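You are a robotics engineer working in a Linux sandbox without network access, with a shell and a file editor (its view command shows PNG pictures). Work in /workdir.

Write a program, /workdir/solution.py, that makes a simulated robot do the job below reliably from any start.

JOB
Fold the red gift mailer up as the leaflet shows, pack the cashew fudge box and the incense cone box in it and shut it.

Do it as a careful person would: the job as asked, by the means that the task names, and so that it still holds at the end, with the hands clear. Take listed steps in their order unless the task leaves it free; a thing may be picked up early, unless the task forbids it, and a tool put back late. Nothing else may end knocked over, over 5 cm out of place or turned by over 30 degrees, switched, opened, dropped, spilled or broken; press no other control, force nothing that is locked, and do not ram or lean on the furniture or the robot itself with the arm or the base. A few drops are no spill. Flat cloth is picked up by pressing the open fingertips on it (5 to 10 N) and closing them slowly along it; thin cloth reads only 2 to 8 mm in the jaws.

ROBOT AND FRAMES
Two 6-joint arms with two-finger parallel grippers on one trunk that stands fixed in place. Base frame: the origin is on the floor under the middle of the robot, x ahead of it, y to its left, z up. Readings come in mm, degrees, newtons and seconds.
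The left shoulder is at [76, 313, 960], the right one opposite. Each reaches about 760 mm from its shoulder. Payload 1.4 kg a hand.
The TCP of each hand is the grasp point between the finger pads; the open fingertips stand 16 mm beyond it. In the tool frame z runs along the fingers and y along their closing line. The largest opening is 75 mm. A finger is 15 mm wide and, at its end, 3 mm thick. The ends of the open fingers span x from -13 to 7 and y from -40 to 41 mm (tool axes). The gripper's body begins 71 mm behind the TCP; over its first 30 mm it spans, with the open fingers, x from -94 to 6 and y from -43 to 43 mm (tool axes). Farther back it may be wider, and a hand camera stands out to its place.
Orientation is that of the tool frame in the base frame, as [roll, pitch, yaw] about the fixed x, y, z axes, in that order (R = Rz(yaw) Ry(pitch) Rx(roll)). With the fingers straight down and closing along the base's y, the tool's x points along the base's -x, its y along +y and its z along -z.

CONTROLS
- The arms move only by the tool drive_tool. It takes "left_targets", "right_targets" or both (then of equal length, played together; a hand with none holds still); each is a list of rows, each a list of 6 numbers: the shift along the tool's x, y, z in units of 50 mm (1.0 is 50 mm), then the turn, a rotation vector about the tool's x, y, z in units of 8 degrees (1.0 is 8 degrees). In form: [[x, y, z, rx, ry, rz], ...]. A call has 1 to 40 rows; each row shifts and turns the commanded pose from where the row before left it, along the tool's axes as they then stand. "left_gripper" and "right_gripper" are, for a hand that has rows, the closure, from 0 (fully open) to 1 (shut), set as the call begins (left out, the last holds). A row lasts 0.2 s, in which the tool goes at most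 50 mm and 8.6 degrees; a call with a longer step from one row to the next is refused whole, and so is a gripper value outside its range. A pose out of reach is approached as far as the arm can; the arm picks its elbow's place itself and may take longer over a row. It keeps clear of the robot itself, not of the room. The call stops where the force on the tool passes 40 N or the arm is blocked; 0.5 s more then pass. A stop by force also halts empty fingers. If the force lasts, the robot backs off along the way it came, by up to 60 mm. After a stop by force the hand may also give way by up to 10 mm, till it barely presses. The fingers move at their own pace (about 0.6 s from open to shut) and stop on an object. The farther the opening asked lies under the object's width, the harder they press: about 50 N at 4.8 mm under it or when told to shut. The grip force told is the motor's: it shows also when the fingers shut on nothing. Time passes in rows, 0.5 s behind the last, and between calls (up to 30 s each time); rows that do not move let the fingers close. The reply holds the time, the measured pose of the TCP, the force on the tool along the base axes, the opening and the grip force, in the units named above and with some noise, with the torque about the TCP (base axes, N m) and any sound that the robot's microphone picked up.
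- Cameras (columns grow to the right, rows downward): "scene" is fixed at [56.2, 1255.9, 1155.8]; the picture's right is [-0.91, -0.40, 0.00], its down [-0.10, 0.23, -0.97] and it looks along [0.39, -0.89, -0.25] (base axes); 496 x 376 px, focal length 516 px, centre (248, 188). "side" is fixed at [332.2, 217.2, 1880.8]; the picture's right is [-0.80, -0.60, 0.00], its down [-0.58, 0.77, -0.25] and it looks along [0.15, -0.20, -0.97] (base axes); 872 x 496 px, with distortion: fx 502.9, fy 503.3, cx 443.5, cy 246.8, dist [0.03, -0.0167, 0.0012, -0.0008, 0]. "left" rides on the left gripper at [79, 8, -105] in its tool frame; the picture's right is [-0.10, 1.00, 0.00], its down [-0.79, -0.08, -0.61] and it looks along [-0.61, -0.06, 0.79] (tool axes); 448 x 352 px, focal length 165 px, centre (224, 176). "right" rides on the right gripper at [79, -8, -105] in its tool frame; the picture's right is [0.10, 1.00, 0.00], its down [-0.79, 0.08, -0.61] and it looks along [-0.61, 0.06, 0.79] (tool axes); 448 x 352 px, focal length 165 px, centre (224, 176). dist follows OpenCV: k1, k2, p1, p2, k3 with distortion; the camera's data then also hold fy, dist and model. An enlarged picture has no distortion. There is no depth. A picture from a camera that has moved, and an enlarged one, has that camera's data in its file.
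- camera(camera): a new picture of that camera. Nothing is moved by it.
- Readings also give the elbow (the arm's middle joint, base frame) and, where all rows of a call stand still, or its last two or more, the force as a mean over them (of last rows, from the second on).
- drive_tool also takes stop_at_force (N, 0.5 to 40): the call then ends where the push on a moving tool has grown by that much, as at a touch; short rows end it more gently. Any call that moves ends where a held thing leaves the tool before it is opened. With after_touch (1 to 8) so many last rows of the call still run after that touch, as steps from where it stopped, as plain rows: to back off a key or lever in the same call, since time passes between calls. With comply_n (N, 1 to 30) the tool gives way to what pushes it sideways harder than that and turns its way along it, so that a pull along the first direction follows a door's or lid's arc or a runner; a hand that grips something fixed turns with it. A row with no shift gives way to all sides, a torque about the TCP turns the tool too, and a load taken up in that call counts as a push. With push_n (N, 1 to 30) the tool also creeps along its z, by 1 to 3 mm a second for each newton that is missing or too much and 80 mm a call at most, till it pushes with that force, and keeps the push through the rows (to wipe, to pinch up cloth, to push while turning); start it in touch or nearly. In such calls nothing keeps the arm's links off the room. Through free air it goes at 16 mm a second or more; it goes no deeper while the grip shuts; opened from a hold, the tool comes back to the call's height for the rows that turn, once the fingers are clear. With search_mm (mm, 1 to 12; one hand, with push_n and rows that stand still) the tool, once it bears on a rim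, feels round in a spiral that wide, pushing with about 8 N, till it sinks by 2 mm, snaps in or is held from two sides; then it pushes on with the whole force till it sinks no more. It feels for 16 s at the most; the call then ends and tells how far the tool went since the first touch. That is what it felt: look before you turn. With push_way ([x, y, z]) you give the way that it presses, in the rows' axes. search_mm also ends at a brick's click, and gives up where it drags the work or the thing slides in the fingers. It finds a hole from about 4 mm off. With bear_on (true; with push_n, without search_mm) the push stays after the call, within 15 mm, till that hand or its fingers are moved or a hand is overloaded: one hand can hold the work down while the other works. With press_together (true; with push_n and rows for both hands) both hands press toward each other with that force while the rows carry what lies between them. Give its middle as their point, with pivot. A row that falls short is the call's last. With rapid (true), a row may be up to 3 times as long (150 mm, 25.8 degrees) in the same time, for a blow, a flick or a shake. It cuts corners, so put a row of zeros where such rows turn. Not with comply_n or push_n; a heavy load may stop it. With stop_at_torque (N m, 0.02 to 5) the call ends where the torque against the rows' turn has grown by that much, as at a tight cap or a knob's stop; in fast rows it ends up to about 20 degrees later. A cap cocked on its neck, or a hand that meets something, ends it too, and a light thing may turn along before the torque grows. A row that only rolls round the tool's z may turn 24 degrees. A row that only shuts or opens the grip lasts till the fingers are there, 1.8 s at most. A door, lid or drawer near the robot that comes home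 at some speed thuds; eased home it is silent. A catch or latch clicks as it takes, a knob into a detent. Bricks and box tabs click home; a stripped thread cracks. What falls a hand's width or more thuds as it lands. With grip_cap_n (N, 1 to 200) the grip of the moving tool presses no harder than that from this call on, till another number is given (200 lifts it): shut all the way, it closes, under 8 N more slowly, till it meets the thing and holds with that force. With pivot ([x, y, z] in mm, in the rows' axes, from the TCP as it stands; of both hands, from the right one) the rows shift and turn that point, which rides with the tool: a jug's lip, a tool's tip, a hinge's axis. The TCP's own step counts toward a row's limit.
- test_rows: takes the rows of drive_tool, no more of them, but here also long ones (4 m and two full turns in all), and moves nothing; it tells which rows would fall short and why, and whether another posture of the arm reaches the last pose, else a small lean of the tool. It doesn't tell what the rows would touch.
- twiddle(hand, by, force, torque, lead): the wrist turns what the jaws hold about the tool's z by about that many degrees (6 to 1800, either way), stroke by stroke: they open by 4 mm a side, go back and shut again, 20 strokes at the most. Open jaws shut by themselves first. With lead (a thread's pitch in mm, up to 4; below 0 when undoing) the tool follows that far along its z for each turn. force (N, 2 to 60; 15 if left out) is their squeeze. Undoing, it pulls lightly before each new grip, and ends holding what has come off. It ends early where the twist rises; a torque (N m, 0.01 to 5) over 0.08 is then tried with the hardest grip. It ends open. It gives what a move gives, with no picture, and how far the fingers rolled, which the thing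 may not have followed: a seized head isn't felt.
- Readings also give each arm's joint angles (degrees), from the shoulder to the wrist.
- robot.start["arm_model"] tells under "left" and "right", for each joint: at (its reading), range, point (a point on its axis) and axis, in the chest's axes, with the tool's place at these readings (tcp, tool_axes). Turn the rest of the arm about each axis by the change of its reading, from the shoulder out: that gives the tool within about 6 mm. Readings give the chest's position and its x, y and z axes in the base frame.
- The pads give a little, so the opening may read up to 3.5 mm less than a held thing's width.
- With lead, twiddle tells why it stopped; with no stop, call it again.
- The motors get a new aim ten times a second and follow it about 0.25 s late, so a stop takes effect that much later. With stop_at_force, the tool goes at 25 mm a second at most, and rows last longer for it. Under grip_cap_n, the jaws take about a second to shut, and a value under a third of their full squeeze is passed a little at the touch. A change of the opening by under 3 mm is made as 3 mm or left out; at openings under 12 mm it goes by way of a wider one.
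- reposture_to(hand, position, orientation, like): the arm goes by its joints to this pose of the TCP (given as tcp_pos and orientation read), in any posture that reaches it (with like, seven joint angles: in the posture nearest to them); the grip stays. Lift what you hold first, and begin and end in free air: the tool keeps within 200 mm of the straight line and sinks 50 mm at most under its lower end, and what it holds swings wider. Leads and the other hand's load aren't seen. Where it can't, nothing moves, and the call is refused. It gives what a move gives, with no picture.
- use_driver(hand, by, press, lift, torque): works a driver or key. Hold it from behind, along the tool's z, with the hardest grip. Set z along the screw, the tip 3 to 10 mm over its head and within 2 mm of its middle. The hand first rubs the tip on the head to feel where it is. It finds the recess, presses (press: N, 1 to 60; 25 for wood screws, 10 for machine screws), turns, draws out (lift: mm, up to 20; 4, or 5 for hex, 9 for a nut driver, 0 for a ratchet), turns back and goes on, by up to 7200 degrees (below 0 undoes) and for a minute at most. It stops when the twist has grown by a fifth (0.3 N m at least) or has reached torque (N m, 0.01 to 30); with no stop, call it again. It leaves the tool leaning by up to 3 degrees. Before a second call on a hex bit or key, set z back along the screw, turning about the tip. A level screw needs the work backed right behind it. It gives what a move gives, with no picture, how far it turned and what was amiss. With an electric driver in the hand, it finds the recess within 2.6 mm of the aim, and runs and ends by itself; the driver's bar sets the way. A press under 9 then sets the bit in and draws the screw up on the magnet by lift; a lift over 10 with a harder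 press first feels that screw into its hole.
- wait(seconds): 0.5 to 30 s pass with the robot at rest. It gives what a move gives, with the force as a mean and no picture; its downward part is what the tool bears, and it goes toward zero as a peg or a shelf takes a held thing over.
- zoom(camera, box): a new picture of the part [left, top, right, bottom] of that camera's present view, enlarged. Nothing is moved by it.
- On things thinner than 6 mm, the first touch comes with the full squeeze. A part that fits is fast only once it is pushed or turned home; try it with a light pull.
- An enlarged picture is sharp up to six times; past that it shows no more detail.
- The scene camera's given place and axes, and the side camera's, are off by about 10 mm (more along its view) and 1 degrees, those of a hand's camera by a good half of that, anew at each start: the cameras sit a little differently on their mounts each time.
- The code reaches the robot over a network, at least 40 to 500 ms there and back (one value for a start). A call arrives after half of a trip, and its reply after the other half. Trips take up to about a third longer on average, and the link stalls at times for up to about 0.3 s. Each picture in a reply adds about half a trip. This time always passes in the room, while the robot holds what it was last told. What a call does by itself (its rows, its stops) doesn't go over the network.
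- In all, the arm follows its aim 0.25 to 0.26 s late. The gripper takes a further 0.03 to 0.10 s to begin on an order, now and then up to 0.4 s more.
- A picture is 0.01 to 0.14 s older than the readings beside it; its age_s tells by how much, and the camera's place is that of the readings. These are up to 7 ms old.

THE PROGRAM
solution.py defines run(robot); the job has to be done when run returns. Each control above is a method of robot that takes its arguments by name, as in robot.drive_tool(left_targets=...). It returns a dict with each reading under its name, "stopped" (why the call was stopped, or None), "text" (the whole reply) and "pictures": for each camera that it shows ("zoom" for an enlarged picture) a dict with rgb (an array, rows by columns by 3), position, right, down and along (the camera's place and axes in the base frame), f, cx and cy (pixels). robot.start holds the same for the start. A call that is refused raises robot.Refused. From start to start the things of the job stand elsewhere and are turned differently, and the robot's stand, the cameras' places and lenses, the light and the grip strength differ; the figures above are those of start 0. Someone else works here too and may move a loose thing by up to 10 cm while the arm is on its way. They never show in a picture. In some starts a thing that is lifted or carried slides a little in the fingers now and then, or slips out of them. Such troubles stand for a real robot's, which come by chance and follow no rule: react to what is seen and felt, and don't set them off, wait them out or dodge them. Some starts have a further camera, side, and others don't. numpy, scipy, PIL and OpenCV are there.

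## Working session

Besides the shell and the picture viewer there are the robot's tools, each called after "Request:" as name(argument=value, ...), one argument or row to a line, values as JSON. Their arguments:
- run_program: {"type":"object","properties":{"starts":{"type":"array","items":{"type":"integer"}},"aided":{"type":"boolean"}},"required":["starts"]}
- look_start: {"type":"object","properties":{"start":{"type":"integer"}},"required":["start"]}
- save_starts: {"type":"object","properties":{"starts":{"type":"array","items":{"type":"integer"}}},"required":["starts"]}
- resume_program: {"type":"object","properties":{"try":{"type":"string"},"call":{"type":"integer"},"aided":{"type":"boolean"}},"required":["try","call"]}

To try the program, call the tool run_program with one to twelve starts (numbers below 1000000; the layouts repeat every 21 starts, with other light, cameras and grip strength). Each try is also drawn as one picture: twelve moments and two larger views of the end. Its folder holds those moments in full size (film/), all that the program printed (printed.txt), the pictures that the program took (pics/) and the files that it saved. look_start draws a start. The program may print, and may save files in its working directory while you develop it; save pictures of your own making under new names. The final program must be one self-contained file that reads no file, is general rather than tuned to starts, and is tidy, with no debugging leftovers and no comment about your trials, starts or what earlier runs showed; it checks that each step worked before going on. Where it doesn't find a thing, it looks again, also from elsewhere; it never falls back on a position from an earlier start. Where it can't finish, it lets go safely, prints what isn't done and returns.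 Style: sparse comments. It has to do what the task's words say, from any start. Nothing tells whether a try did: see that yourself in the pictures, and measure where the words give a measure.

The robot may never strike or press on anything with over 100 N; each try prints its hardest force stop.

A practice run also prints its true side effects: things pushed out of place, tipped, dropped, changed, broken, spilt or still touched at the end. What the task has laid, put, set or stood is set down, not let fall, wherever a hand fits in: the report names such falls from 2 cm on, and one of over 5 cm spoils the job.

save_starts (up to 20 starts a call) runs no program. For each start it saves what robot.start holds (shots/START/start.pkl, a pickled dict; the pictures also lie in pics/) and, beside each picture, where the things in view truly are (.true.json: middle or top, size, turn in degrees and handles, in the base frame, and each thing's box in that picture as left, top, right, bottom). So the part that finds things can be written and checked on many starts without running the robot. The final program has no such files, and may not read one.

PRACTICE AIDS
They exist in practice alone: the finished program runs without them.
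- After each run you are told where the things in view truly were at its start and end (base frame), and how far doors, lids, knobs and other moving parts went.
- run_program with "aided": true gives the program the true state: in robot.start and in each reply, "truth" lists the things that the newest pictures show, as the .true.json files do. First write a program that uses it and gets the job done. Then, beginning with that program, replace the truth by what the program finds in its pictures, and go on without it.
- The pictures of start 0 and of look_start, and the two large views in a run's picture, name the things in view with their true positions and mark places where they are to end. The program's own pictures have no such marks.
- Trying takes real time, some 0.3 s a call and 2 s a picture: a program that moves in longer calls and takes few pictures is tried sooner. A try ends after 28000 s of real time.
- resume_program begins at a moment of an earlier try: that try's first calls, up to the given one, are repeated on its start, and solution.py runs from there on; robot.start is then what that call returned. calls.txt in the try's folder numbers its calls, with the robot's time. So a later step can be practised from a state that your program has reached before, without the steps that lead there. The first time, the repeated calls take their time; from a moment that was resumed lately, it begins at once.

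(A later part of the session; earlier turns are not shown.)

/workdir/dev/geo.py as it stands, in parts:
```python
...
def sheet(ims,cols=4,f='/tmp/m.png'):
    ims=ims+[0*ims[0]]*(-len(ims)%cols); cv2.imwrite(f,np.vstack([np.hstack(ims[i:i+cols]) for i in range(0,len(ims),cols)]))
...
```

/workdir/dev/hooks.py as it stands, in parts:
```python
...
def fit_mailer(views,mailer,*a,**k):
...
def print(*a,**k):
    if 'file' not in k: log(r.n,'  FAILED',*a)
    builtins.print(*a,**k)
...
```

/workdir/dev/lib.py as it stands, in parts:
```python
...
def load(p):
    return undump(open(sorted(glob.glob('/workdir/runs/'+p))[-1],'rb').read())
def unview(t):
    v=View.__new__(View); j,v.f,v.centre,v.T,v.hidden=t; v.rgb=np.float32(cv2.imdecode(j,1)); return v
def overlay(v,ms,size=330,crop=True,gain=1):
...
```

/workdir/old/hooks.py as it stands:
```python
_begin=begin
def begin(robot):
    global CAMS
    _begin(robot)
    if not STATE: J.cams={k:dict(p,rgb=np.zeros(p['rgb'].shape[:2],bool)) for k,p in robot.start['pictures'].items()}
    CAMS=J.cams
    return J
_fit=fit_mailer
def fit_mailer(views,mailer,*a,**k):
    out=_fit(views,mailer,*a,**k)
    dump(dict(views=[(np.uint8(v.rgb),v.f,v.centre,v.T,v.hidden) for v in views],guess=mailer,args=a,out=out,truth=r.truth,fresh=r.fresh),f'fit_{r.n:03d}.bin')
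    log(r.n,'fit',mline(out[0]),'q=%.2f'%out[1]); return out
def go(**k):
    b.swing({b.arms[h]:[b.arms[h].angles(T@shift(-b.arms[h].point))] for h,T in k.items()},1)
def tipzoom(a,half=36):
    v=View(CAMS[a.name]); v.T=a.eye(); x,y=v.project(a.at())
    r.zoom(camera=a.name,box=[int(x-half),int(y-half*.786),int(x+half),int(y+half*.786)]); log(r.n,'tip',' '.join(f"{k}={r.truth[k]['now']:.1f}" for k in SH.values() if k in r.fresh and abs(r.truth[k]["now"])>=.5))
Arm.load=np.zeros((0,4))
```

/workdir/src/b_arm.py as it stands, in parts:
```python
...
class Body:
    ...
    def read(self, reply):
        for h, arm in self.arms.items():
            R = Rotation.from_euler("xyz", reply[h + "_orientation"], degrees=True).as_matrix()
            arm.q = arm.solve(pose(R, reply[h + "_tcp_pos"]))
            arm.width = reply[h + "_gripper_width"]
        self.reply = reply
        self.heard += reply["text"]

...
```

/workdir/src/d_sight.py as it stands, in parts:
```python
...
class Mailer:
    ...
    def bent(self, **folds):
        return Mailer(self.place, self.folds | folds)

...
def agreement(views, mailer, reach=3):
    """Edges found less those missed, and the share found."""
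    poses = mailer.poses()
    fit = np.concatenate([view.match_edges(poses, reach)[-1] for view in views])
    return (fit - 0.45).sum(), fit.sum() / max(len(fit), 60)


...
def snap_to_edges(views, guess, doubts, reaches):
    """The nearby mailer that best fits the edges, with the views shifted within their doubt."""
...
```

```bash
cd /workdir && sed -n 330,600p src/g_steps.py; cat dev/lib.py; cat dev/mk.py
```

```text
    def pack(self, attempt, name):
        arm = self.right
        self.unclamp()
        self.park(self.left, -25)
        if attempt and self.is_packed(name):
            return
        place = self.seek(name)
        self.make_room(name, place)
        place, hold = self.pick(name, place)
        try:
            self.body.move(arm, shift(0, 0, 45) @ place @ hold)
            self.approach((arm, self.berth(name, 90) @ hold))
            self.set_down(name, lambda z: self.mailer.place @ self.berth(name, z) @ hold)
        except Failed:
            self.check_hold(name)
            self.travel(arm, inv(self.mailer.place) @ shift(0, 0, 45) @ place @ hold)
            self.set_down(name, lambda z: shift(0, 0, z / 2) @ place @ hold)
            raise
        if not self.is_packed(name):
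            raise Failed("the box is not in the mailer")

    def berth(self, name, z):
        """A box's place in the mailer, z above where it is let go: the first at the back, the second before it."""
        size, u, v, floor, roll = GOODS[name], 8, 22, CARD, 22
        if name != FIRST:
            first = self.laid[FIRST]
            v, roll = np.clip(first[:, 1].min() - 25, -29, -23), -7
            if first[:, 1].min() < -13:
                (u, v, _), floor, roll = np.clip(first.mean(0), (-25, -15, 0), (25, 2, 0)), CARD + GOODS[FIRST][2], 0
        middle = (u + 3 * max(z - 80, 0), np.interp(z, (0, 80, 90), (v, min(v, 10), -42)),
                  floor + z + size[1] / 2 * abs(sind(roll)) + size[2] / 2 * cosd(roll))
        return pose(about(0, roll), middle) @ shift(0, 0, -size[2] / 2)

    def is_packed(self, name):
        arm = self.right
        arm.opening, arm.point = 75, TIP
        for stop in (at((35, -72, 120), lean(-25, 0, -90)), at((50, -45, 150), lean(-30, -8, -70))):
            self.travel(arm, stop)
            place = find_box(take_view(self.body, arm), name, self.mailer, inside=True)
            if place is not None:
                self.laid[name] = carry(inv(self.mailer.place) @ place, CORNERS * GOODS[name])
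                return True
        return False

    def seek(self, name):
        for turn in (0, 35, -30):
            self.park(self.right, turn)
            place = find_box(take_view(self.body, self.right), name, self.mailer)
            if place is None:
                place = spot_box(self.overviews()[::-1] + [take_view(self.body, self.left)], name, self.mailer)
            if place is not None:
                return place
        raise Failed("the box is not to be seen")

    def best_hold(self, name, place, mailer):
        """The cost of the best way to take a box and to pack it, how to face the box and the hand's pose on it."""
        arm, (_, width, height), options = self.right, GOODS[name], []
        card, berths = cKDTree(mailer.dots()), mailer.place @ vec([self.berth(name, z) for z in (0, 80, 90)])

        def cost(poses, gap):
            arm.opening, arm.point = width + gap, TIP
            short = np.maximum(vec(4, 4, 16, 4, 4, 4) - room_in_joints(arm.angles(poses @ shift(-TIP))), 0).max()
            return crowding(arm, poses, card, self.table.z, []).sum() + 6 * short ** 2

        for tilt in (28, 22, 34, 40, 12):
            hold = pose(lean(-tilt, 0, 0), (-4, 0, height - 10.5))
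            packing = cost(berths @ hold, 6) + abs(tilt - 27)
            for half, roll in np.ndindex(2, 3):
                turn, roll = about(2, 180 * half), 9 * roll - 9
                poses = shift([(0, 0, 0), (0, 0, 50)]) @ place @ pose(turn @ about(0, roll))
                taking = cost(poses @ hold, 23) + 25 * abs(roll)
                options.append((packing + 2 * taking, pose(turn @ about(0, roll)), hold))
        return min(options, key=lambda option: option[0])

    def make_room(self, name, place):
        """Bring the mailer to where the right hand reaches it and has room to take the box."""
        spots = [self.table.spot(self.mailer, wish) for wish in FOR_PACKING] + [self.mailer.place]
        costs = [self.best_hold(name, place, Mailer(spot, self.mailer.folds))[0] for spot in spots]
        best = spots[np.argmin(costs + np.r_[[60] * len(FOR_PACKING), 0])]
        self.tow(self.right, (*best[:2, 3], yaw_of(best)), 12)
        self.unclamp()
        self.park(self.left, -25)

    def pick(self, name, place):
        """Take a box across its width; gives its place and the hand's pose on it."""
        arm = self.right
        for _ in range(5):
            before, (_, turn, hold) = place, self.best_hold(name, place, self.mailer)
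            self.travel(arm, inv(self.mailer.place) @ shift(0, 0, 45) @ place @ turn @ hold)
            place = find_box(take_view(self.body, arm), name, self.mailer)
            place = self.seek(name) if place is None else place
            place = min(place, place @ flat_pose(0, 0, 180), key=lambda T: apart(T, before))
            if apart(place, before) < 25 and norm(arm.at() - place[:3, 3]) < 80:
                break
        else:
            raise Failed("the box is not where it was seen")
        place = place @ turn
        for z in (25, 0):
            self.body.move(arm, shift(0, 0, z) @ place @ hold, step=8)
            self.body.settle(arm, 1.5, 3)
        self.body.grip(arm, 0, 8, grip_cap_n=12)
        balls = block(np.linspace(-0.4, 0.4, 5), (-0.27, 0.27), (0.25, 0.75)) * GOODS[name]
        arm.load = np.c_[carry(shift(TIP) @ inv(hold), balls), [12] * len(balls)]
        self.check_hold(name)
        return place, hold

    def check_hold(self, name):
        if not len(self.right.load) or abs(self.right.width - GOODS[name][1]) > 7:
            raise Failed("the box is not in the jaws")

    def set_down(self, name, above):
        arm = self.right
        self.check_hold(name)
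        self.body.move(arm, above(80), above(8), step=8)
        self.body.settle(arm, 1.5, 3)
        self.body.move(arm, (above(0), -3 * EZ), step=3)
        self.move(arm, shift(0, 0, 3) @ self.where(arm), step=2)
        arm.load = arm.load[:0]
        self.body.grip(arm, GOODS[name][1] + 6, 6)
        self.body.move(arm, above(80), above(90), step=9)

    def fold_wing(self, attempt, side):
        """Break a wing's crease, let the lid spring back, then push the wing right round, harder where it trails."""
        arm, name = self.hand_of(side), "wing" + side
        self.tow(self.body.other(arm), FOR_WINGS[side])
        self.clamp(self.body.other(arm))
        flap, angles = Flap(arm, self.mailer.folds, name, 170), np.r_[-35, -30, np.linspace(0, 167 + 2 * attempt, 14)]
        arm.opening, arm.point = 0, TIP
        way = self.eased(arm, name, angles, [flap.polar(-35, 72, lean_at(name, -35), up=25)] + [
            flap.polar(a, 38, lean_at(name, a), 0.12, 1) for a in angles[1:]])
        self.travel(arm, way[0])
        self.move(arm, way[1][0])
        for stroke, most in ((way[2:8], 8), (way[3:], 5.5)):
            force = vec(1.5, 0)
            for T, across in stroke:
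                axes = vec(across, unit((T - flap.frame)[:3, 3]))
                for _ in range(4):
                    goal = shift(0, LID_GIVE * min(force[0] * across[1], 0), 0) @ T
                    self.move(arm, (goal, force @ axes), step=6)
                    lag = axes @ (goal - self.where(arm))[:3, 3] - (0, 2)
                    force, before = np.clip(force + (0.2, 0.12) * lag, (2, 0), (most, 2)), force
                    if ((lag < 4) | (force == before)).all():
                        break
            self.move(arm, (goal, (4 + attempt, force[1]) @ axes), rest=1)
            self.move(arm, *[T for T, _ in stroke[:0:-1]])
        self.move(arm, self.where(arm, arm.goal) @ shift(0, 0, -40))

    def fold_tuck(self, attempt):
        arm = self.left
        self.tow(arm, FOR_SHUTTING)
        self.unclamp()

        def hold(angle):
            return panel_poses(self.mailer.folds | {"tuck": angle})["tuck"] @ pose(
                facing((sind(48), -cosd(48), 0), -EY), (-15, 270, 0))

        start = self.mailer.folds["tuck"]
        self.pinch(arm, hold(start), 45, 60)
        self.move(arm, *[(hold(max(a, start)), vec(0, back, -8))
                         for a, back in ((0, 0), (25, 2.5), (50, 1.5), (80 + 5 * attempt, 1.5))], turn=4)
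        self.move(arm, (hold(60), vec(0, 0.5, -6)), hold(44))
        self.let_go(arm, 30, 60)

    def on_lid(self, panel, reach, lid, bend, roll, press=0, off=0):
        T = panel_poses(self.mailer.folds | {"lid": lid, "tuck": bend})[panel]
        return at(carry(T, PANELS[panel][1] + (-15, reach, -2.5 - off)), about(0, -roll) @ lean(20, 0, 180), press * T[:3, 2])

    def tuck_in(self):
        """One finger bends the tuck in, the other pushes the lid; the hand carries both down."""
        arm, on, tuck = self.left, self.on_lid, self.mailer.folds["tuck"]

        def jaws(opening, finger):
            arm.opening, arm.point = opening, vec(6, finger * opening / 2, 16)

        jaws(75, -1)
        self.approach((arm, on("tuck", 44, 0, tuck, 35, off=25)))
        self.follow(arm, on("tuck", 44, 0, tuck, 35), on("tuck", 42, 10, tuck + 6, 35, 2.5),
                    on("tuck", 40, 14, 68, 35, 5), on("tuck", 39, 10, 92, 35, 6), on("tuck", 39, 7, 110, 35, 5.5))
        jaws(49, -1)
        self.move(arm, on("tuck", 39, 7, 113, 35, 5.5), rest=2)
        self.follow(arm, *[(on("tuck", 39, lid, 116, max(42 - lid, -33))[0], vec(0, back, -down)) for lid, back, down in (
            (16, -0.5, 6), (26, -1.5, 6.5), (38, -0.5, 6), (50, 0.5, 5.5), (60, 1, 5), (68, 1, 4.5), (78, 0.5, 4.5))])
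        jaws(49, 1)
        reach = norm(self.where(arm)[1:3, 3] - (61.5, 64.6))
        for opening, lid, roll in ((49, 76, -18), (58, 77, 0), (75, 78, 4)):
            jaws(opening, 1)
            self.move(arm, on("lid", reach, lid, 0, roll, 6.5), turn=4, rest=1)
        return reach

    def shut_lid(self, attempt):
        arm, lid = self.left, self.mailer.folds["lid"]
        if lid < 20:
            self.tow(arm, FOR_SHUTTING, within=35)
        if lid > 70:
            reach, arm.opening, arm.point = 105, 0, TIP
            self.approach((arm, self.on_lid("lid", reach, lid, 0, 0, off=40)))
        else:
            self.unclamp()
            reach = self.tuck_in()
        self.move(arm, *[self.on_lid("lid", reach, 90, 0, 4, press) for press in (7, 14 + 2 * attempt)], step=4, rest=1)
        self.lift_off(arm)
        self.park(arm)

    def steps(self):
        """Title, action, the folds that should result, and the good and the bearable angle of the first."""
        yield "find the blank", self.survey
        yield "lay the blank ready", self.lay_ready
        yield "crease the front wall", self.crease_front, {"F": 19}, (11, 9)
        yield "crease the back wall", self.crease_back, {"B": 25}, (15, 12)
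        yield "stand the back wall up", self.raise_back, {"B": 93, "earBL": -37, "earBR": -37}, (89, 80)
        yield "stand the front wall up", self.raise_front, {"F": 88, "earFL": -20, "earFR": -20}, (84, 76)
        for hand, side in (("right", "R"), ("left", "L")):
            for wall, name in (("back", "earB" + side), ("front", "earF" + side)):
                yield f"fold the {wall} {hand} ear in", partial(self.fold_ear, name=name), {name: 86}, (72, 60)
        for hand, side in (("right", "R"), ("left", "L")):
            yield f"fold the {hand} wall up", partial(self.crease_side, side=side), {"outer" + side: 41}, (28, 20)
            yield (f"lock the {hand} wall", partial(self.roll_side, side=side),
                   {name + side: 90 for name in LOCKED[:3]}, (72, 72))
        for name in GOODS:
            yield "pack the " + name, partial(self.pack, name=name)
        for hand, side in (("left", "L"), ("right", "R")):
            yield f"fold the {hand} wing", partial(self.fold_wing, side=side), {"wing" + side: 92}, (86, 78)
        yield "fold the tuck flap", self.fold_tuck, {"tuck": 39}, (28, 22)
        yield "shut the lid", self.shut_lid, {"lid": 90, "tuck": 89}, (86, 84)

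    def carry_out(self, title, action, folds=(), least=()):
        def done(attempt):
            self.look(*folds)
            return folds and self.mailer.folds[next(iter(folds))] > np.interp(attempt, (0, 2), least)

        for attempt in range(ATTEMPTS):
            try:
                if attempt:
                    self.back_off()
                    if action != self.survey and done(attempt - 1):
                        return True
                action(attempt)
                self.mailer.folds.update(folds)
                if not folds or done(attempt):
                    return True
            except (Failed, ValueError, cv2.error) as trouble:
                print(f"{title}: {trouble}")
        return False


def run(robot):
    job = Job(robot)
    steps = list(job.steps())
    while steps and job.carry_out(*steps[0]):
        steps.pop(0)
    job.back_off()
    if steps:
        print("Not done: " + ", ".join(step[0] for step in steps))
import glob,os
for _f in sorted(glob.glob('/workdir/src/*.py'))+['/workdir/dev/geo.py']: exec(compile(open(_f).read(),_f,'exec'))
exec(open('/workdir/dev/aid.py').read().replace("open('log.txt','w')","None"))
L,R=arms()
def load(p):
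    return undump(open(sorted(glob.glob('/workdir/runs/'+p))[-1],'rb').read())
def unview(t):
    v=View.__new__(View); j,v.f,v.centre,v.T,v.hidden=t; v.rgb=np.float32(cv2.imdecode(j,1)); return v
def overlay(v,ms,size=330,crop=True,gain=1):
    im=np.uint8(np.clip(v.rgb[...,::-1]*gain,0,255)); xy=v.project(ms[0].dots()); H,W=im.shape[:2]
    xy=np.clip(xy,0,(W,H)); c=(xy.min(0)+xy.max(0))/2; h=max(np.ptp(xy,axis=0).max()/2+12,40); k=size/2/h
    A=np.array([[k,0,size/2-k*c[0]],[0,k,size/2-k*c[1]]]); im=cv2.warpAffine(im,A,(size,size),flags=cv2.INTER_CUBIC)
    hid=cv2.warpAffine(v.hidden,A,(size,size)); cv2.drawContours(im,cv2.findContours(hid,cv2.RETR_LIST,1)[0],-1,(255,128,0),1)
    for m,col in zip(ms[1:],((0,255,0),(0,255,255))):
        for n,T in m.poses().items():
            if n:
                P=carry(T,PANELS[n][3])
                if (carry(inv(v.T),P)[:,2]>5).all(): cv2.polylines(im,[np.int32(8*(v.project(P)*k+A[:,2]))],True,col,1,cv2.LINE_AA,3)
    return im
# mk.py 'CODE or file' [RUN STEP] : build a dev solution.py (optionally resuming a checkpoint; RUN like 080_start3)
import sys,glob,base64,re,json,os
os.chdir('/workdir')
s=''.join(open(f).read() for f in sorted(glob.glob('src/*.py')))+'\n'+open('dev/aid.py').read()+open('dev/hooks.py').read()
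if len(sys.argv)>2:
    f=sorted(glob.glob(f'runs/{sys.argv[2]}/ck_{sys.argv[3]}_*.bin'))[-1]; n=int(f[:-4].split('_')[-1]); d=os.path.dirname(f)
    s+=f"N0={n}\nSTATE='{base64.b64encode(open(f,'rb').read()).decode()}'\n"; print('resume',d[5:],n)
else: s+="N0=0\nSTATE=None\n"
open('solution.py','w').write(s+(open(sys.argv[1]).read() if os.path.exists(sys.argv[1]) else sys.argv[1]+'\n'))
```

View /workdir/runs/096_start641/film.png

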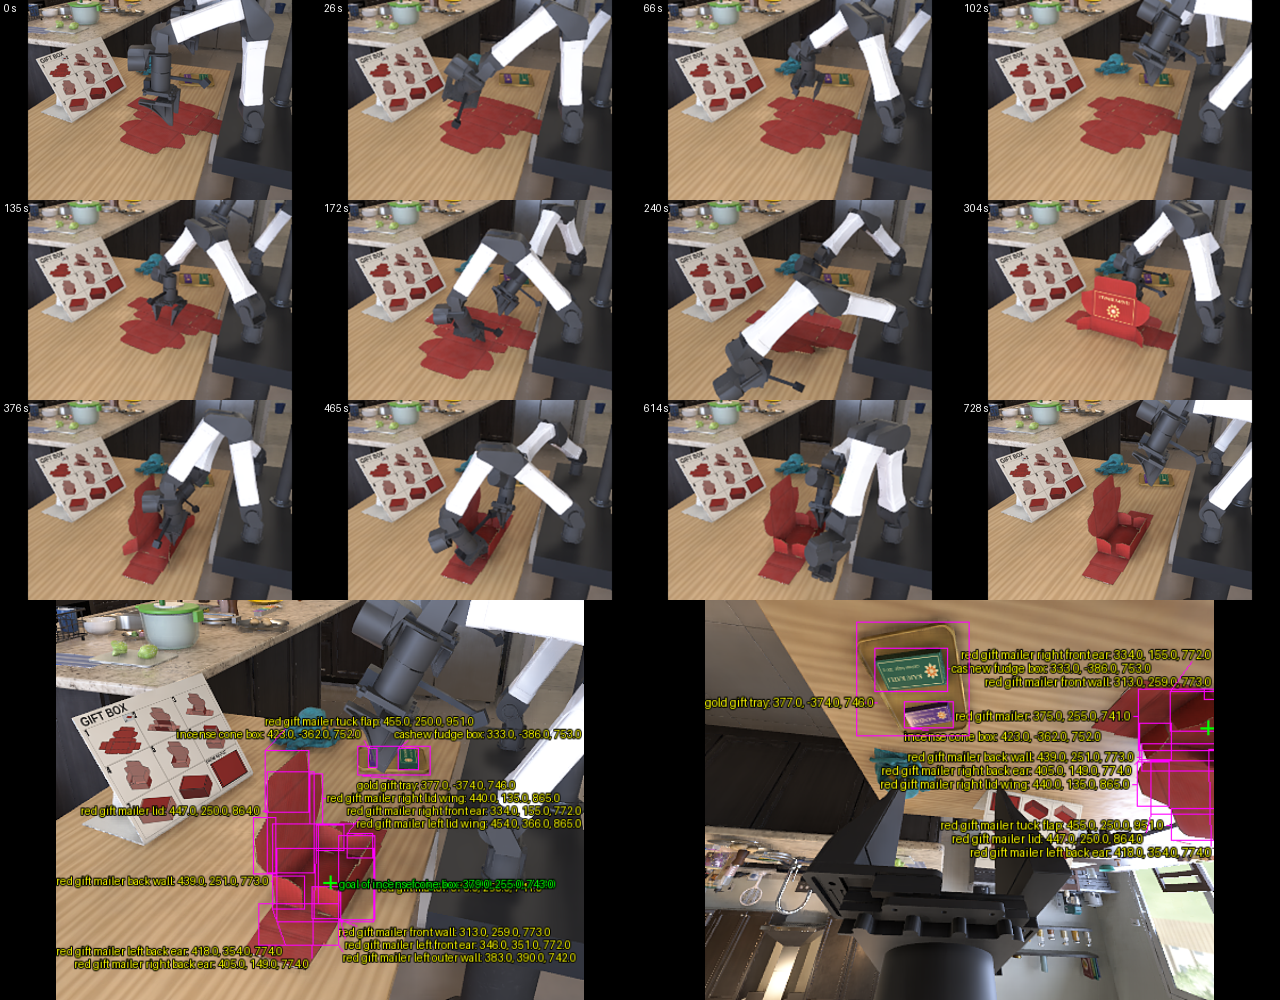

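```bash
cd /workdir && cat dev/hooks.py dev/aid.py dev/t_fit.py; grep -n "def sheet" -A12 dev/geo.py
```

```text
# dev hooks: TRUTH (use truth in look), STOP (last step index+1), SNAP (extra scene zooms after each drive in these steps)
TRUTH=False; STOP=99; SNAP=(); TRIES=4
def sh(a,tag=''):
    M=J.mailer.place
    log(r.n,tag,a.name[0],J.where(a,a.goal)[:3,3].round(),J.where(a)[:3,3].round(),'F',M[:3,:3].T@a.push(),'w',a.width)
def mline(m): return f"{m.place[:2,3]} {yaw_of(m.place):.1f} "+' '.join(f'{k}={v:.0f}' for k,v in m.folds.items() if abs(v)>=1.5)
def jpg(v): return cv2.imencode('.jpg',np.uint8(v.rgb),[cv2.IMWRITE_JPEG_QUALITY,97,cv2.IMWRITE_JPEG_SAMPLING_FACTOR,cv2.IMWRITE_JPEG_SAMPLING_FACTOR_444])[1]
_fit=fit_mailer; _look=Bench.look; _read=Bench.read; _find=find_box; _drive=Body.drive
def true_state(m):
    if 'red gift mailer' not in r.seen: return None
    return Mailer(shift(*J.off,J.table.z-740)@r.mailer(),m.folds|{k:r.truth[k]['now'] for k in CREASES if k in r.seen})
def fit_mailer(views,mailer,*a,**k):
    t=J.step and true_state(mailer) or None; t0=time.process_time()
    dump(dict(views=[(jpg(v),v.f,v.centre,v.T,v.hidden) for v in views],guess=mailer,args=a,true=t,seen=r.seen,step=J.step,force=[norm(x.force) for x in(L,R)],q=[L.q,R.q],width=[L.width,R.width],tilt=r.truth.get('red gift mailer')),f'fit_{r.n:04d}.bin')
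    m,q=_fit(views,mailer,*a,**k)
    bad=[f'{k}:{m.folds[k]:.0f}/{t.folds[k]:.0f}' for k in CREASES if k in r.seen and abs(t.folds[k]-m.folds[k])>(4 if k in 'FB' else 8)] if t else []
    if t and apart(m.place,t.place)>8: bad.append('off%.0f'%apart(m.place,t.place))
    if t and r.truth['red gift mailer']['tilt']>1: bad.append('tilt%d'%r.truth['red gift mailer']['tilt'])
    log(r.n,' look %.0f,%.0f,%.0f'%(*m.place[:2,3],yaw_of(m.place)),'d%.0f q%.0f'%(apart(mailer.place,m.place),100*q),*[f'{k}={(t or m).folds[k]:.0f}' for k in CREASES if k in a[0] or a[0] and k in 'FB' and 5<J.step<14],*['VIS']*bool(bad),*bad)
    return m,q
def look(s,*a):
    r.seen=set(); return _look(s,*a)
Bench.look=look
def read(s,flap):
    out=_read(s,flap); F=flap.axes.T@s.mailer.place[:3,:3].T@flap.arm.push(); log(r.n,'  read %.0f/%.1f'%out,(F@about(0,out[0]))[1:]); return out
Bench.read=read
def find_box(v,name,m,**k):
    t=r.truth.get(name); dump(dict(views=[(jpg(v),v.f,v.centre,v.T,v.hidden)],name=name,true=t,mailer=m),f'box_{r.n:04d}_{name[0]}.bin'); out=_find(v,name,m,**k)
    if out is None or not t: log(r.n,' box',name[0],None); return out
    Tt=flat_pose(*(t['centre'][:2]+vec(J.off)),t['yaw'],740); D=inv(Tt)@out; U=inv(m.place)@Tt
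    log(r.n,' box',name[0],'err %.0f,%.0f,%.0f'%(*D[:2,3],(yaw_of(D)+90)%180-90),*(['in %.0f,%.0f,%.0f z%d t%d'%(*U[:2,3],(yaw_of(U)+90)%180-90,t['centre'][2]-740,t['tilt'])] if norm(U[:2,3])<120 else [])); return out
def drive(s,A,*a,**k):
    _drive(s,A,*a,**k)
    if 1:
        if J.mailer is not None and J.step:
            print(r.n,J.step,sys._getframe(2).f_back.f_code.co_name,A.name[0],J.where(A,A.goal)[:3,3].round(),J.where(A)[:3,3].round(),(J.mailer.place[:3,:3].T@A.force).round(1),(J.mailer.place[:3,:3].T@A.push()).round(),A.width,s.reply[A.name+'_gripper_force'],file=_TRACE,flush=True)
            if J.step in SNAP: r.zoom(camera=A.name,box=[74,100,374,336]); print('    ',r.line(),file=_TRACE,flush=True)
Body.drive=drive
import sys,builtins
def print(*a,**k):
    if 'file' not in k: log(r.n,'  FAILED',*a)
    builtins.print(*a,**k)
_bo=Bench.back_off
def back_off(s): log(r.n,'  BACKOFF'); _bo(s)
Bench.back_off=back_off
_TRACE=open('trace.txt','w')
def begin(robot):
    global r,J,b,L,R
    r=Spy(robot,N0); J=undump(base64.b64decode(STATE),r) if STATE else Job(r); b=J.body; L,R=b.left,b.right
    if STATE: b.read(robot.start); J.laid=J.laid if isinstance(J.laid,dict) else {FIRST:J.laid}
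    else: J.step=0; J.off=(0,0)
def run(robot):
    begin(robot); steps=list(J.steps()); globals()['ATTEMPTS']=TRIES
    while J.step<min(STOP,len(steps)):
        title,step,*details=steps[J.step]; log('==',J.step,title,'call',r.n,f'{time.time()-r.t0:.0f}s','clock',b.reply.get('clock'))
        if not J.carry_out(title,step,*details): log('GAVE UP',J.step); break
        if not J.step:
            if 'red gift mailer' in r.truth: J.off=J.mailer.place[:2,3]-r.mailer()[:2,3]
            log(mline(J.mailer),'z',J.table.z,'off',J.off,'edge',J.table.edge,[c.name for c in J.cameras])
        J.step+=1; dump(J,f'ck_{J.step}_{r.n}.bin')
    if STOP>50: J.back_off()
    log('END',J.step,r.n,f'{time.time()-r.t0:.0f}s')
NOSIDE=0
_init=Spy.__init__
def init(s,robot,n=0):
    _init(s,robot,n)
    if not n: log('cams',list(robot.start['pictures']))
    if not n and int(abs(robot.start['left_tcp_pos'][1])*10)%100<NOSIDE*100:
        s.start=dict(robot.start,pictures={k:v for k,v in robot.start['pictures'].items() if k!='side'}); log('NO SIDE')
Spy.__init__=init
import pickle, time
np.set_printoptions(precision=1, suppress=True, linewidth=220)
SH={'front wall':'F','back wall':'B','lid':'lid','tuck flap':'tuck','left lid wing':'wingL','right lid wing':'wingR','left front ear':'earFL','right front ear':'earFR','left back ear':'earBL','right back ear':'earBR','left outer wall':'outerL','right outer wall':'outerR','left wall top':'topL','right wall top':'topR','left inner wall':'innerL','right inner wall':'innerR'}
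class Spy:
    def __init__(s,robot,n=0): s.r=robot; s.start=robot.start; s.Refused=robot.Refused; s.n=n; s.truth={}; s.fresh=set(); s.seen=set(); s.note(robot.start); s.t0=time.time()
    def note(s,r):
        s.fresh=set()
        for t in r.get('truth') or []:
            k=SH.get(t['name'][16:],t['name']); s.truth[k]=t; s.fresh.add(k); s.seen.add(k)
    def __getattr__(s,name):
        def f(**k):
            r=getattr(s.r,name)(**k); s.n+=1; s.note(r)
            if name in('drive_tool','reposture_to','wait'):
                odd=[l for l in r['text'].split('\n') if not l.startswith(('clock','left_','right_','chest','stops so far','left joints','right joints'))]
                if odd: log('  !!',s.n,odd)
            return r
        return f
    def mailer(s):
        t=s.truth['red gift mailer']; return flat_pose(*t['centre'][:2],t['yaw'],740)
    def line(s,keys=None):
        if 'red gift mailer' not in s.truth: return ''
        t=s.truth['red gift mailer']
        return f"M{[int(x) for x in t['centre']]} {t['yaw']:.0f} t{t['tilt']} "+' '.join(f"{k}={s.truth[k]['now']:.0f}"+('' if k in s.fresh else '?') for k in SH.values() if k in s.truth and (k in keys if keys else abs(s.truth[k]['now'])>=1))
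_LOG=open('log.txt','w')
def log(*a): print(*a,file=_LOG,flush=True)
def zoom_at(robot,c,name,P,half):
    d=vec(P)-c['position']; z=d@c['along']
    x=c['cx']+c['f']*(d@c['right'])/z; y=c['cy']+c['f']*(d@c['down'])/z; H,W=c['rgb'].shape[:2]
    b=min(half*c['f']/z,H/2); a=b*W/H
    x=np.clip(x,a,W-a); y=np.clip(y,b,H-b)
    return robot.zoom(camera=name,box=[int(x-a),int(y-b),int(x+a),int(y+b)])
import io, base64, zlib
class _Pk(pickle.Pickler):
    def persistent_id(s,o):
        if isinstance(o,Spy): return '@robot'
        if isinstance(o,type) and o.__module__==Failed.__module__ and globals().get(o.__name__) is o: return o.__name__
class _Un(pickle.Unpickler):
    def persistent_load(s,n): return s.robot if n=='@robot' else globals()[n]
def dump(o,name):
    f=io.BytesIO(); _Pk(f).dump(o); open(name,'wb').write(zlib.compress(f.getvalue(),1))
def undump(data,robot=None):
    u=_Un(io.BytesIO(zlib.decompress(data))); u.robot=robot; return u.load()
def ck(tag):
    dump(J,f'ck_{tag}_{r.n}.bin'); log('== ck',tag,r.n,f'{time.time()-r.t0:.0f}s')
def begin(robot):
    global r,J,b,L,R
    r=Spy(robot,N0)
    J=undump(base64.b64decode(STATE),r) if STATE else Job(r)
    b=J.body; L,R=b.left,b.right
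    if STATE: b.read(robot.start)
    return J
def sh(a,tag=''):
    M=J.mailer.place
    log(r.n,tag,a.name[0],carry(inv(M),carry(a.tool(a.goal),a.point)),carry(inv(M),a.at()),'F',M[:3,:3].T@a.push(),'w',a.width)
def snap(u=0,v=0,h=40,half=170,cam='scene'):
    zoom_at(r,CAMS[cam],cam,carry(J.mailer.place,(u,v,h)),half); log(r.n,'snap',' '.join(f"{k}={r.truth[k]['now']:.0f}" for k in SH.values() if k in r.fresh and abs(r.truth[k]["now"])>=.5))
def mline(m):
    return f"{m.place[:3,3]} {yaw_of(m.place):.1f} "+' '.join(f'{k}={v:.0f}' for k,v in m.folds.items() if abs(v)>=1.5)
def show(*a,**k): pass
def dbg(*a): pass
# t_fit.py GLOB [mode] : fit_mailer on saved looks. modes: side (no side camera), hands, move, fail
import sys,os
os.environ['OMP_NUM_THREADS']=os.environ['OPENBLAS_NUM_THREADS']='1'
exec(open('/workdir/dev/lib.py').read()); cv2.setNumThreads(1); mode=' '.join(sys.argv[2:])
def case(f):
    d=load(f); V=[unview(t) for t in d['views']]
    for v,F in zip(V,d['force']+[14,14]): v.doubt=1.2+F/5
    return d,V
def one(f):
    d,V=case(f); g=d['guess']; t=d['true']; un=list(d['args'][0]); rng=np.random.default_rng(int(f[-8:-4]))
    if t is None: return None,0,0,1,0
    if 'side' in mode: V=V[:3]
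    if 'hands' in mode: V=V[:2]
    if 'move' in mode: g.place=g.place@flat_pose(*unit(rng.normal(size=2))*rng.uniform(20,100),rng.uniform(-25,25))
    if 'fail' in mode:
        if not un: return None,0,0,1,0
        for k in un: g.folds[k]+=45*(-1 if g.folds[k]>60 else 1)
    t0=time.process_time(); m,q=fit_mailer(V,g,un); dt=time.process_time()-t0; D=inv(t.place)@m.place
    bad=[f'{k}={m.folds[k]:.0f}/{t.folds[k]:.0f}' for k in CREASES if k in d['seen'] and abs(m.folds[k]-t.folds[k])>(3 if k in'FB' else 6)]
    return (f"{f[:3]}{f[9:-13]}/{f[-7:-4]} s{d['step']} q{q:.2f} {D[:2,3].round()} {yaw_of(D):.1f} "+' '.join(bad) if bad or apart(t.place,m.place)>7 or q<.6 else None),dt,apart(t.place,m.place),q,1
if __name__=='__main__':
    from multiprocessing import Pool
    fs=[f[14:] for f in sorted(glob.glob('/workdir/runs/'+sys.argv[1]+'/fit_*.bin'))]; O=[o for o in Pool(2).map(one,fs,1) if o[-1]]
    for o in O:
        if o[0]: print(o[0])
    A=vec([o[1:] for o in O]); print(len(O),'time %.2f'%A[:,0].mean(),'off',np.quantile(A[:,1],(.5,.9)),'q',np.quantile(100*A[:,2],(.02,.1,.5)))
52:def sheet(ims,cols=4,f='/tmp/m.png'):
53-    ims=ims+[0*ims[0]]*(-len(ims)%cols); cv2.imwrite(f,np.vstack([np.hstack(ims[i:i+cols]) for i in range(0,len(ims),cols)]))
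54-from scipy.spatial import cKDTree
55-def leans(toward,tilt,edge):
56-    G=np.array(np.meshgrid(toward,tilt,edge,indexing='ij')).reshape(3,-1).T
57-    return G,np.array([lean(*g) for g in G])
58-def rate(arm,T,opening,dots,others=(),skip=0,table=740):
59-    """per tool pose: joint room, card gap, arm gap, beam gap, table gap. skip: ignore finger balls with radius<=skip"""
60-    q=arm.angles(T); P,rad=arm_balls(arm,q,opening); k=rad>skip
61-    card=(cKDTree(dots).query(P[...,k,:],distance_upper_bound=90)[0].clip(0,90)-rad[k]-1.5).min(-1)
62-    gap=np.full(card.shape,99.)
63-    for O,ro in others:
64-        for o,r_ in zip(O,ro): gap=np.minimum(gap,(norm(P-o)-rad-r_).min(-1))
```

```bash
cd /workdir && for d in runs/096_*; do echo "$d: $(grep -c BACKOFF $d/log.txt) $(grep -E 'NO SIDE|FAILED|GAVE|END' $d/log.txt | tr '\n' '|' | cut -c1-300) :: $(cat $d/printed.txt | tr '\n' '|' | cut -c1-200)"; done; cat src/e_gauge.py
```

```text
runs/096_start630: 1 END 20 639 2483s| :: 
runs/096_start631: 3 NO SIDE|END 20 621 2561s| :: 
runs/096_start632: 1 END 20 626 2444s| :: 
runs/096_start634: 1 NO SIDE|END 20 574 2181s| :: 
runs/096_start635: 1 END 20 624 2328s| :: 
runs/096_start637: 1 END 20 642 2488s| :: 
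runs/096_start639: 1 NO SIDE|END 20 590 2325s| :: 
runs/096_start640: 3 NO SIDE|END 20 629 2335s| :: 
runs/096_start641: 5 NO SIDE|GAVE UP 9|END 9 401 1417s| :: 
runs/096_start644: 1 NO SIDE|END 20 550 2434s| :: 
runs/096_start645: 1 NO SIDE|END 20 588 2288s| :: 
runs/096_start650: 1 NO SIDE|END 20 563 2162s| :: 


# ------------------------------------------------------------- calibration

PARK = vec(0, -25, 110, 72, 90, 0)
USUAL_TABLE = vec(480, 0, 740)  # where the search begins; the height is measured too


def picture_from(body, name):
    return View(body.call("camera", camera=name)["pictures"][name])


def take_view(body, arm, margin=4):
    view = picture_from(body, arm.name)
    view.T, view.doubt = arm.eye(), 1.2 + norm(arm.force) / 5
    other = body.other(arm)
    view.hide([carry(arm.tool(), part) for part in hand_parts(arm.width)[:-2]]
              + arm_parts(arm, arm.q, arm.width)[-6:] + arm_parts(other, other.q, other.width), margin)
    return view


class FixedCamera:
    def __init__(self, body, name):
        self.body, self.name = body, name
        self.lens = View(body.robot.start["pictures"][name])
        self.error = np.eye(4)

    def view(self, points):
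        """An enlarged view that holds the points."""
        size = vec(self.lens.hidden.shape[::-1])
        xy = np.clip(self.lens.project(points, self.error @ self.lens.T), 0, size)
        half = size / 2 * np.clip(((np.ptp(xy, axis=0) + 40) / size).max(), 0.2, 1)
        middle = np.clip((xy.min(0) + xy.max(0)) / 2, half, size - half)
        box = np.r_[middle - half, middle + half].astype(int).tolist()
        view = View(self.body.call("zoom", camera=self.name, box=box)["pictures"]["zoom"])
        view.T = self.error @ view.T
        view.hide([part for arm in self.body.arms.values() for part in arm_parts(arm, arm.q, arm.width)]
                  + [block(*BEAM.T[:2], (830, 895))], 5)
        return view

    def align(self, blank):
        view = self.view(blank.dots())
        given = view.T
        if locate_camera(view, blank, (60, 45, 32, 22, 14, 8, 5, 4)) is None:
            return False
        self.error = view.T @ inv(given) @ self.error
        return True


def viewpoints(arm, mailer, lens, count):
    """Postures, as unlike as may be, from which the hand's camera sees the blank."""
    table = mailer.place[2, 3]
    hull = np.r_[block((-96, 7), (-60, 60), (-82, 16)), block([102], (-20, 20), (-133, -96))]

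    def safe(q):
        T = arm.chain(q)[0]
        P = hull @ np.swapaxes(T[..., :3, :3], -1, -2) + T[..., None, :3, 3]
        x, y, z = np.moveaxis(P, -1, 0)
        return ((z > table + 70) & (x < 590) & (arm.side * y > -120) & ((x > 190) | (z > arm.root[2] + 40))).all(-1)

    q = np.random.default_rng(1).uniform((-45, 0, 32, 0, 40, -105), (70, 85, 140, 80, 140, 105), (20000, 6))
    q = q[safe(q) & (arm.chain(q)[0][:, 2, 3] < table + 190)]
    rim = carry(mailer.place, RIM[::12])
    eyes = arm.chain(q)[0] @ arm.mount
    seen = vec([lens.sees(lens.project(rim, T)).mean() for T in eyes])
    worth = seen * np.minimum((eyes[:, 2, 3] - table) / norm(eyes[:, :3, 3] - rim.mean(0)), 0.7)
    q = q[worth > np.clip(0.3, *np.quantile(worth, (0.65, 0.93)))]
    tour = [arm.goal]
    for _ in range(count):
        novelty = norm((q[:, None] - tour) / (30, 30, 40, 25, 25, 70)).min(1)
        tour += [next((stop for stop in q[np.argsort(-novelty)] if safe(np.linspace(tour[-1], stop, 12)[1:]).all()),
                      tour[-1])]
    return tour[1:]


class Gauge:
    """Learns the true geometry of the arms from what their cameras see of the blank."""

    def __init__(self, body):
        self.body = body
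        self.places = []
        self.sights = {arm: [] for arm in body.arms.values()}
        self.tips = {}
        self.views = []

    def note(self, arm, view, mailer):
        H = locate_camera(view, mailer)
        if H is not None:
            doubt = 6 * np.linalg.inv(H) + np.diag(vec(.5, .5, .5, .15, .15, .15) ** 2)
            self.sights[arm].append((arm.q, arm.way[0], len(self.places) - 1, inv(mailer.place) @ view.T,
                                     np.linalg.cholesky(np.linalg.inv(doubt)).T))
        self.views.append((arm, arm.q, view))
        return H is not None

    def misfit(self, arm, error, places):
        out = [(error - ERROR_MEAN) / ERROR_SPREAD]
        if self.sights[arm]:
            q, way, which, seen, weight = (np.array(column) for column in zip(*self.sights[arm]))
            D = inv(places[which] @ seen) @ arm.model(q, way, error) @ arm.mount @ nudge(error[24:])
            out.append((weight @ np.c_[D[:, :3, 3], rotvec(D[:, :3, :3])][..., None]).ravel())
        if arm in self.tips:
            lens, pixels = self.tips[arm]
            out.append((lens.project(APEX, arm.mount @ nudge(error[24:])) - pixels).ravel() / 0.25)
        return np.concatenate(out)

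    def solve(self):
        """Fit both arms and the places where the blank has lain; gives its present place."""
        arms, n = list(self.sights), len(ERROR_MEAN)

        def places(x):
            return np.array([flat_pose(*p) for p in x[2 * n:].reshape(-1, 4)])

        def misfit(x):
            return np.concatenate([self.misfit(arm, x[i * n:i * n + n], places(x)) for i, arm in enumerate(arms)])

        x = np.concatenate([arm.error for arm in arms] + [(*T[:2, 3], yaw_of(T), T[2, 3]) for T in self.places])
        x = least_squares(misfit, x, loss="soft_l1", f_scale=3, x_scale="jac", max_nfev=10, ftol=1e-3).x
        for i, arm in enumerate(arms):
            arm.error = x[i * n:i * n + n]
        self.places = list(places(x))
        return self.places[-1]

    def tour(self, arm, mailer, lens, count):
        for q in viewpoints(arm, mailer, lens, count):
            self.body.swing(arm, q)
            if self.note(arm, take_view(self.body, arm, 12), mailer) and len(self.sights[arm]) in (2, 4):
                mailer.place = self.solve()
        self.body.swing(arm, np.r_[arm.goal[0], PARK[1:]], PARK)
        if len(self.sights[arm]) < 7:
            raise Failed(f"the {arm.name} camera hardly sees the blank")
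        self.solve()
        tips = find_fingertips([view for owner, _, view in self.views if owner is arm], arm.mount @ nudge(arm.error[24:]))
        if tips is not None:
            self.tips[arm] = lens, tips
        mailer.place = self.solve()

    def calibrate(self, count, turn):
        """Find the flat blank and measure both arms on it; gives the blank and all views taken."""
        body = self.body
        for arm in sorted(self.sights, key=lambda arm: arm.side * arm.at()[1]):
            arm.error = ERROR_MEAN.copy()
            body.reposture(arm, PARK + (turn * arm.side, 0, 0, 0, 0, 0))
            arm.goal, arm.way = arm.q, np.clip((arm.sent - arm.q) / arm.friction(PARK), -1, 1)
        lenses = {arm: take_view(body, arm, 12) for arm in self.sights}
        fixed = [picture_from(body, name) for name in body.fixed_cameras]
        guesses = [Mailer(rough_place([view], Mailer(shift(USUAL_TABLE)), (220, 450, 180), 30000))
                   for view in (*fixed[::-1], *lenses.values())]
        mailer = max(guesses, key=lambda guess: sum(
            locate_camera(copy.copy(view), guess) is not None for view in lenses.values()))
        self.places.append(mailer.place)
        for arm in self.sights:
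            self.note(arm, lenses[arm], mailer)
            if turn:
                body.swing(arm, PARK)
        mailer.place = self.solve()
        for arm in self.sights:
            self.tour(arm, mailer, lenses[arm], count)
        for arm, q, view in self.views:
            view.T = arm.eye(q)
        return mailer, [view for _, _, view in self.views]
```

```bash
cd /workdir && for s in 631 640; do grep -B3 -A3 BACKOFF runs/096_start$s/log.txt | cut -c1-200; echo; done; cat > /tmp/v.py <<'E'
exec(open('/workdir/dev/lib.py').read())
ims=[]
for n in (240,252):
    d=load(f'096_start641/fit_{n:04d}.bin'); V=[unview(t) for t in d['views']]
    for v,F in zip(V,d['force']+[14,14]): v.doubt=1.2+F/5
    m,q=fit_mailer(V,d['guess'],list(d['args'][0]))
    print(n,q,m.folds['earFL'],d['guess'].folds['earFL'])
    sh_,m=snap_to_edges(V,m,{'earFL':10},(5,3))
    for v in sh_: print([int(agreement([v],m.bent(earFL=a),5)[0]-agreement([v],m,5)[0]) for a in range(-70,120,10)])
    ims+=[overlay(v,[m],size=440,gain=1.3) for v in sh_]+[overlay(v,[m,m],size=440,gain=1.3) for v in sh_]
sheet(ims[:6],3); sheet(ims[6:],3,'/tmp/m2.png')
E
python3 /tmp/v.py
```

```text
236  look 410,251,-94 d7 q88 F=89 B=87 earBL=84
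== 9 fold the front left ear in call 236 879s clock 536.6
252  look 415,252,-94 d7 q73 F=88 B=89 earFL=-24
252   BACKOFF
264  look 411,250,-94 d6 q91 F=87 B=87 earFL=-30
268  look 408,250,-94 d3 q84
287  look 412,253,-94 d6 q87 F=89 B=87 earFL=-25
287   BACKOFF
299  look 412,251,-95 d2 q91 F=88 B=87 earFL=87
== 10 fold the right wall up call 299 1135s clock 648.8
303  look 412,253,-94 d2 q92
--
597  look 437,204,-10 d2 q92
  !! 606 ['stopped in row 3 (left hand): the held thing left the tool; the commanded pose is now the measured one']
621  look 432,198,-9 d11 q96 lid=91 tuck=76
621   BACKOFF
END 20 621 2561s

188  look 436,190,-9 d4 q83
194  look 377,247,-94 d3 q72
211  look 381,247,-95 d5 q74 F=89 B=87 earBR=-4
211   BACKOFF
223  look 378,245,-95 d6 q84 F=88 B=87 earBR=-3
227  look 377,245,-96 d2 q72
244  look 379,247,-95 d4 q73 F=89 B=82 earBR=81
== 7 fold the front right ear in call 244 818s clock 487.7
259  look 377,248,-96 d2 q75 F=90 B=81 earFR=-4
259   BACKOFF
271  look 378,244,-96 d3 q84 F=89 B=81 earFR=87
== 8 fold the back left ear in call 271 922s clock 531.5
275  look 378,246,-95 d2 q78
--
605  look 429,201,-11 d2 q87
  !! 618 ['stopped in row 3 (left hand): the held thing left the tool; the commanded pose is now the measured one']
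629  look 425,195,-9 d11 q91 lid=91 tuck=72
629   BACKOFF
END 20 629 2335s

240 0.8031393637915245 87.57960606556772 86
[-12, -10, -4, -8, -9, -10, -7, 0, -9, -10, -9, -6, -5, -9, -7, 0, 0, -13, -14]
[1, 1, 1, 1, 1, 1, 1, 1, 1, 1, 1, 1, 1, 1, 1, 0, 0, 1, 1]
[-17, -15, -12, -8, 0, 12, 10, 1, 0, 0, 0, 0, 0, 0, 0, 0, 0, 0, 0]
252 0.919250309038395 -14.113349228519127 -6.329240879014058
[-9, -9, -10, -9, -9, -6, 2, 1, -1, -1, -1, -5, -4, -3, 0, 5, 4, 1, 0]
[0, 0, 0, 0, 0, 0, 0, 0, 0, 0, 0, 0, 0, 0, 0, 0, 0, 0, 0]
[-30, -29, -26, -21, -12, 0, -3, -16, -21, -21, -21, -21, -19, -17, -14, -9, -6, -15, -18]
```

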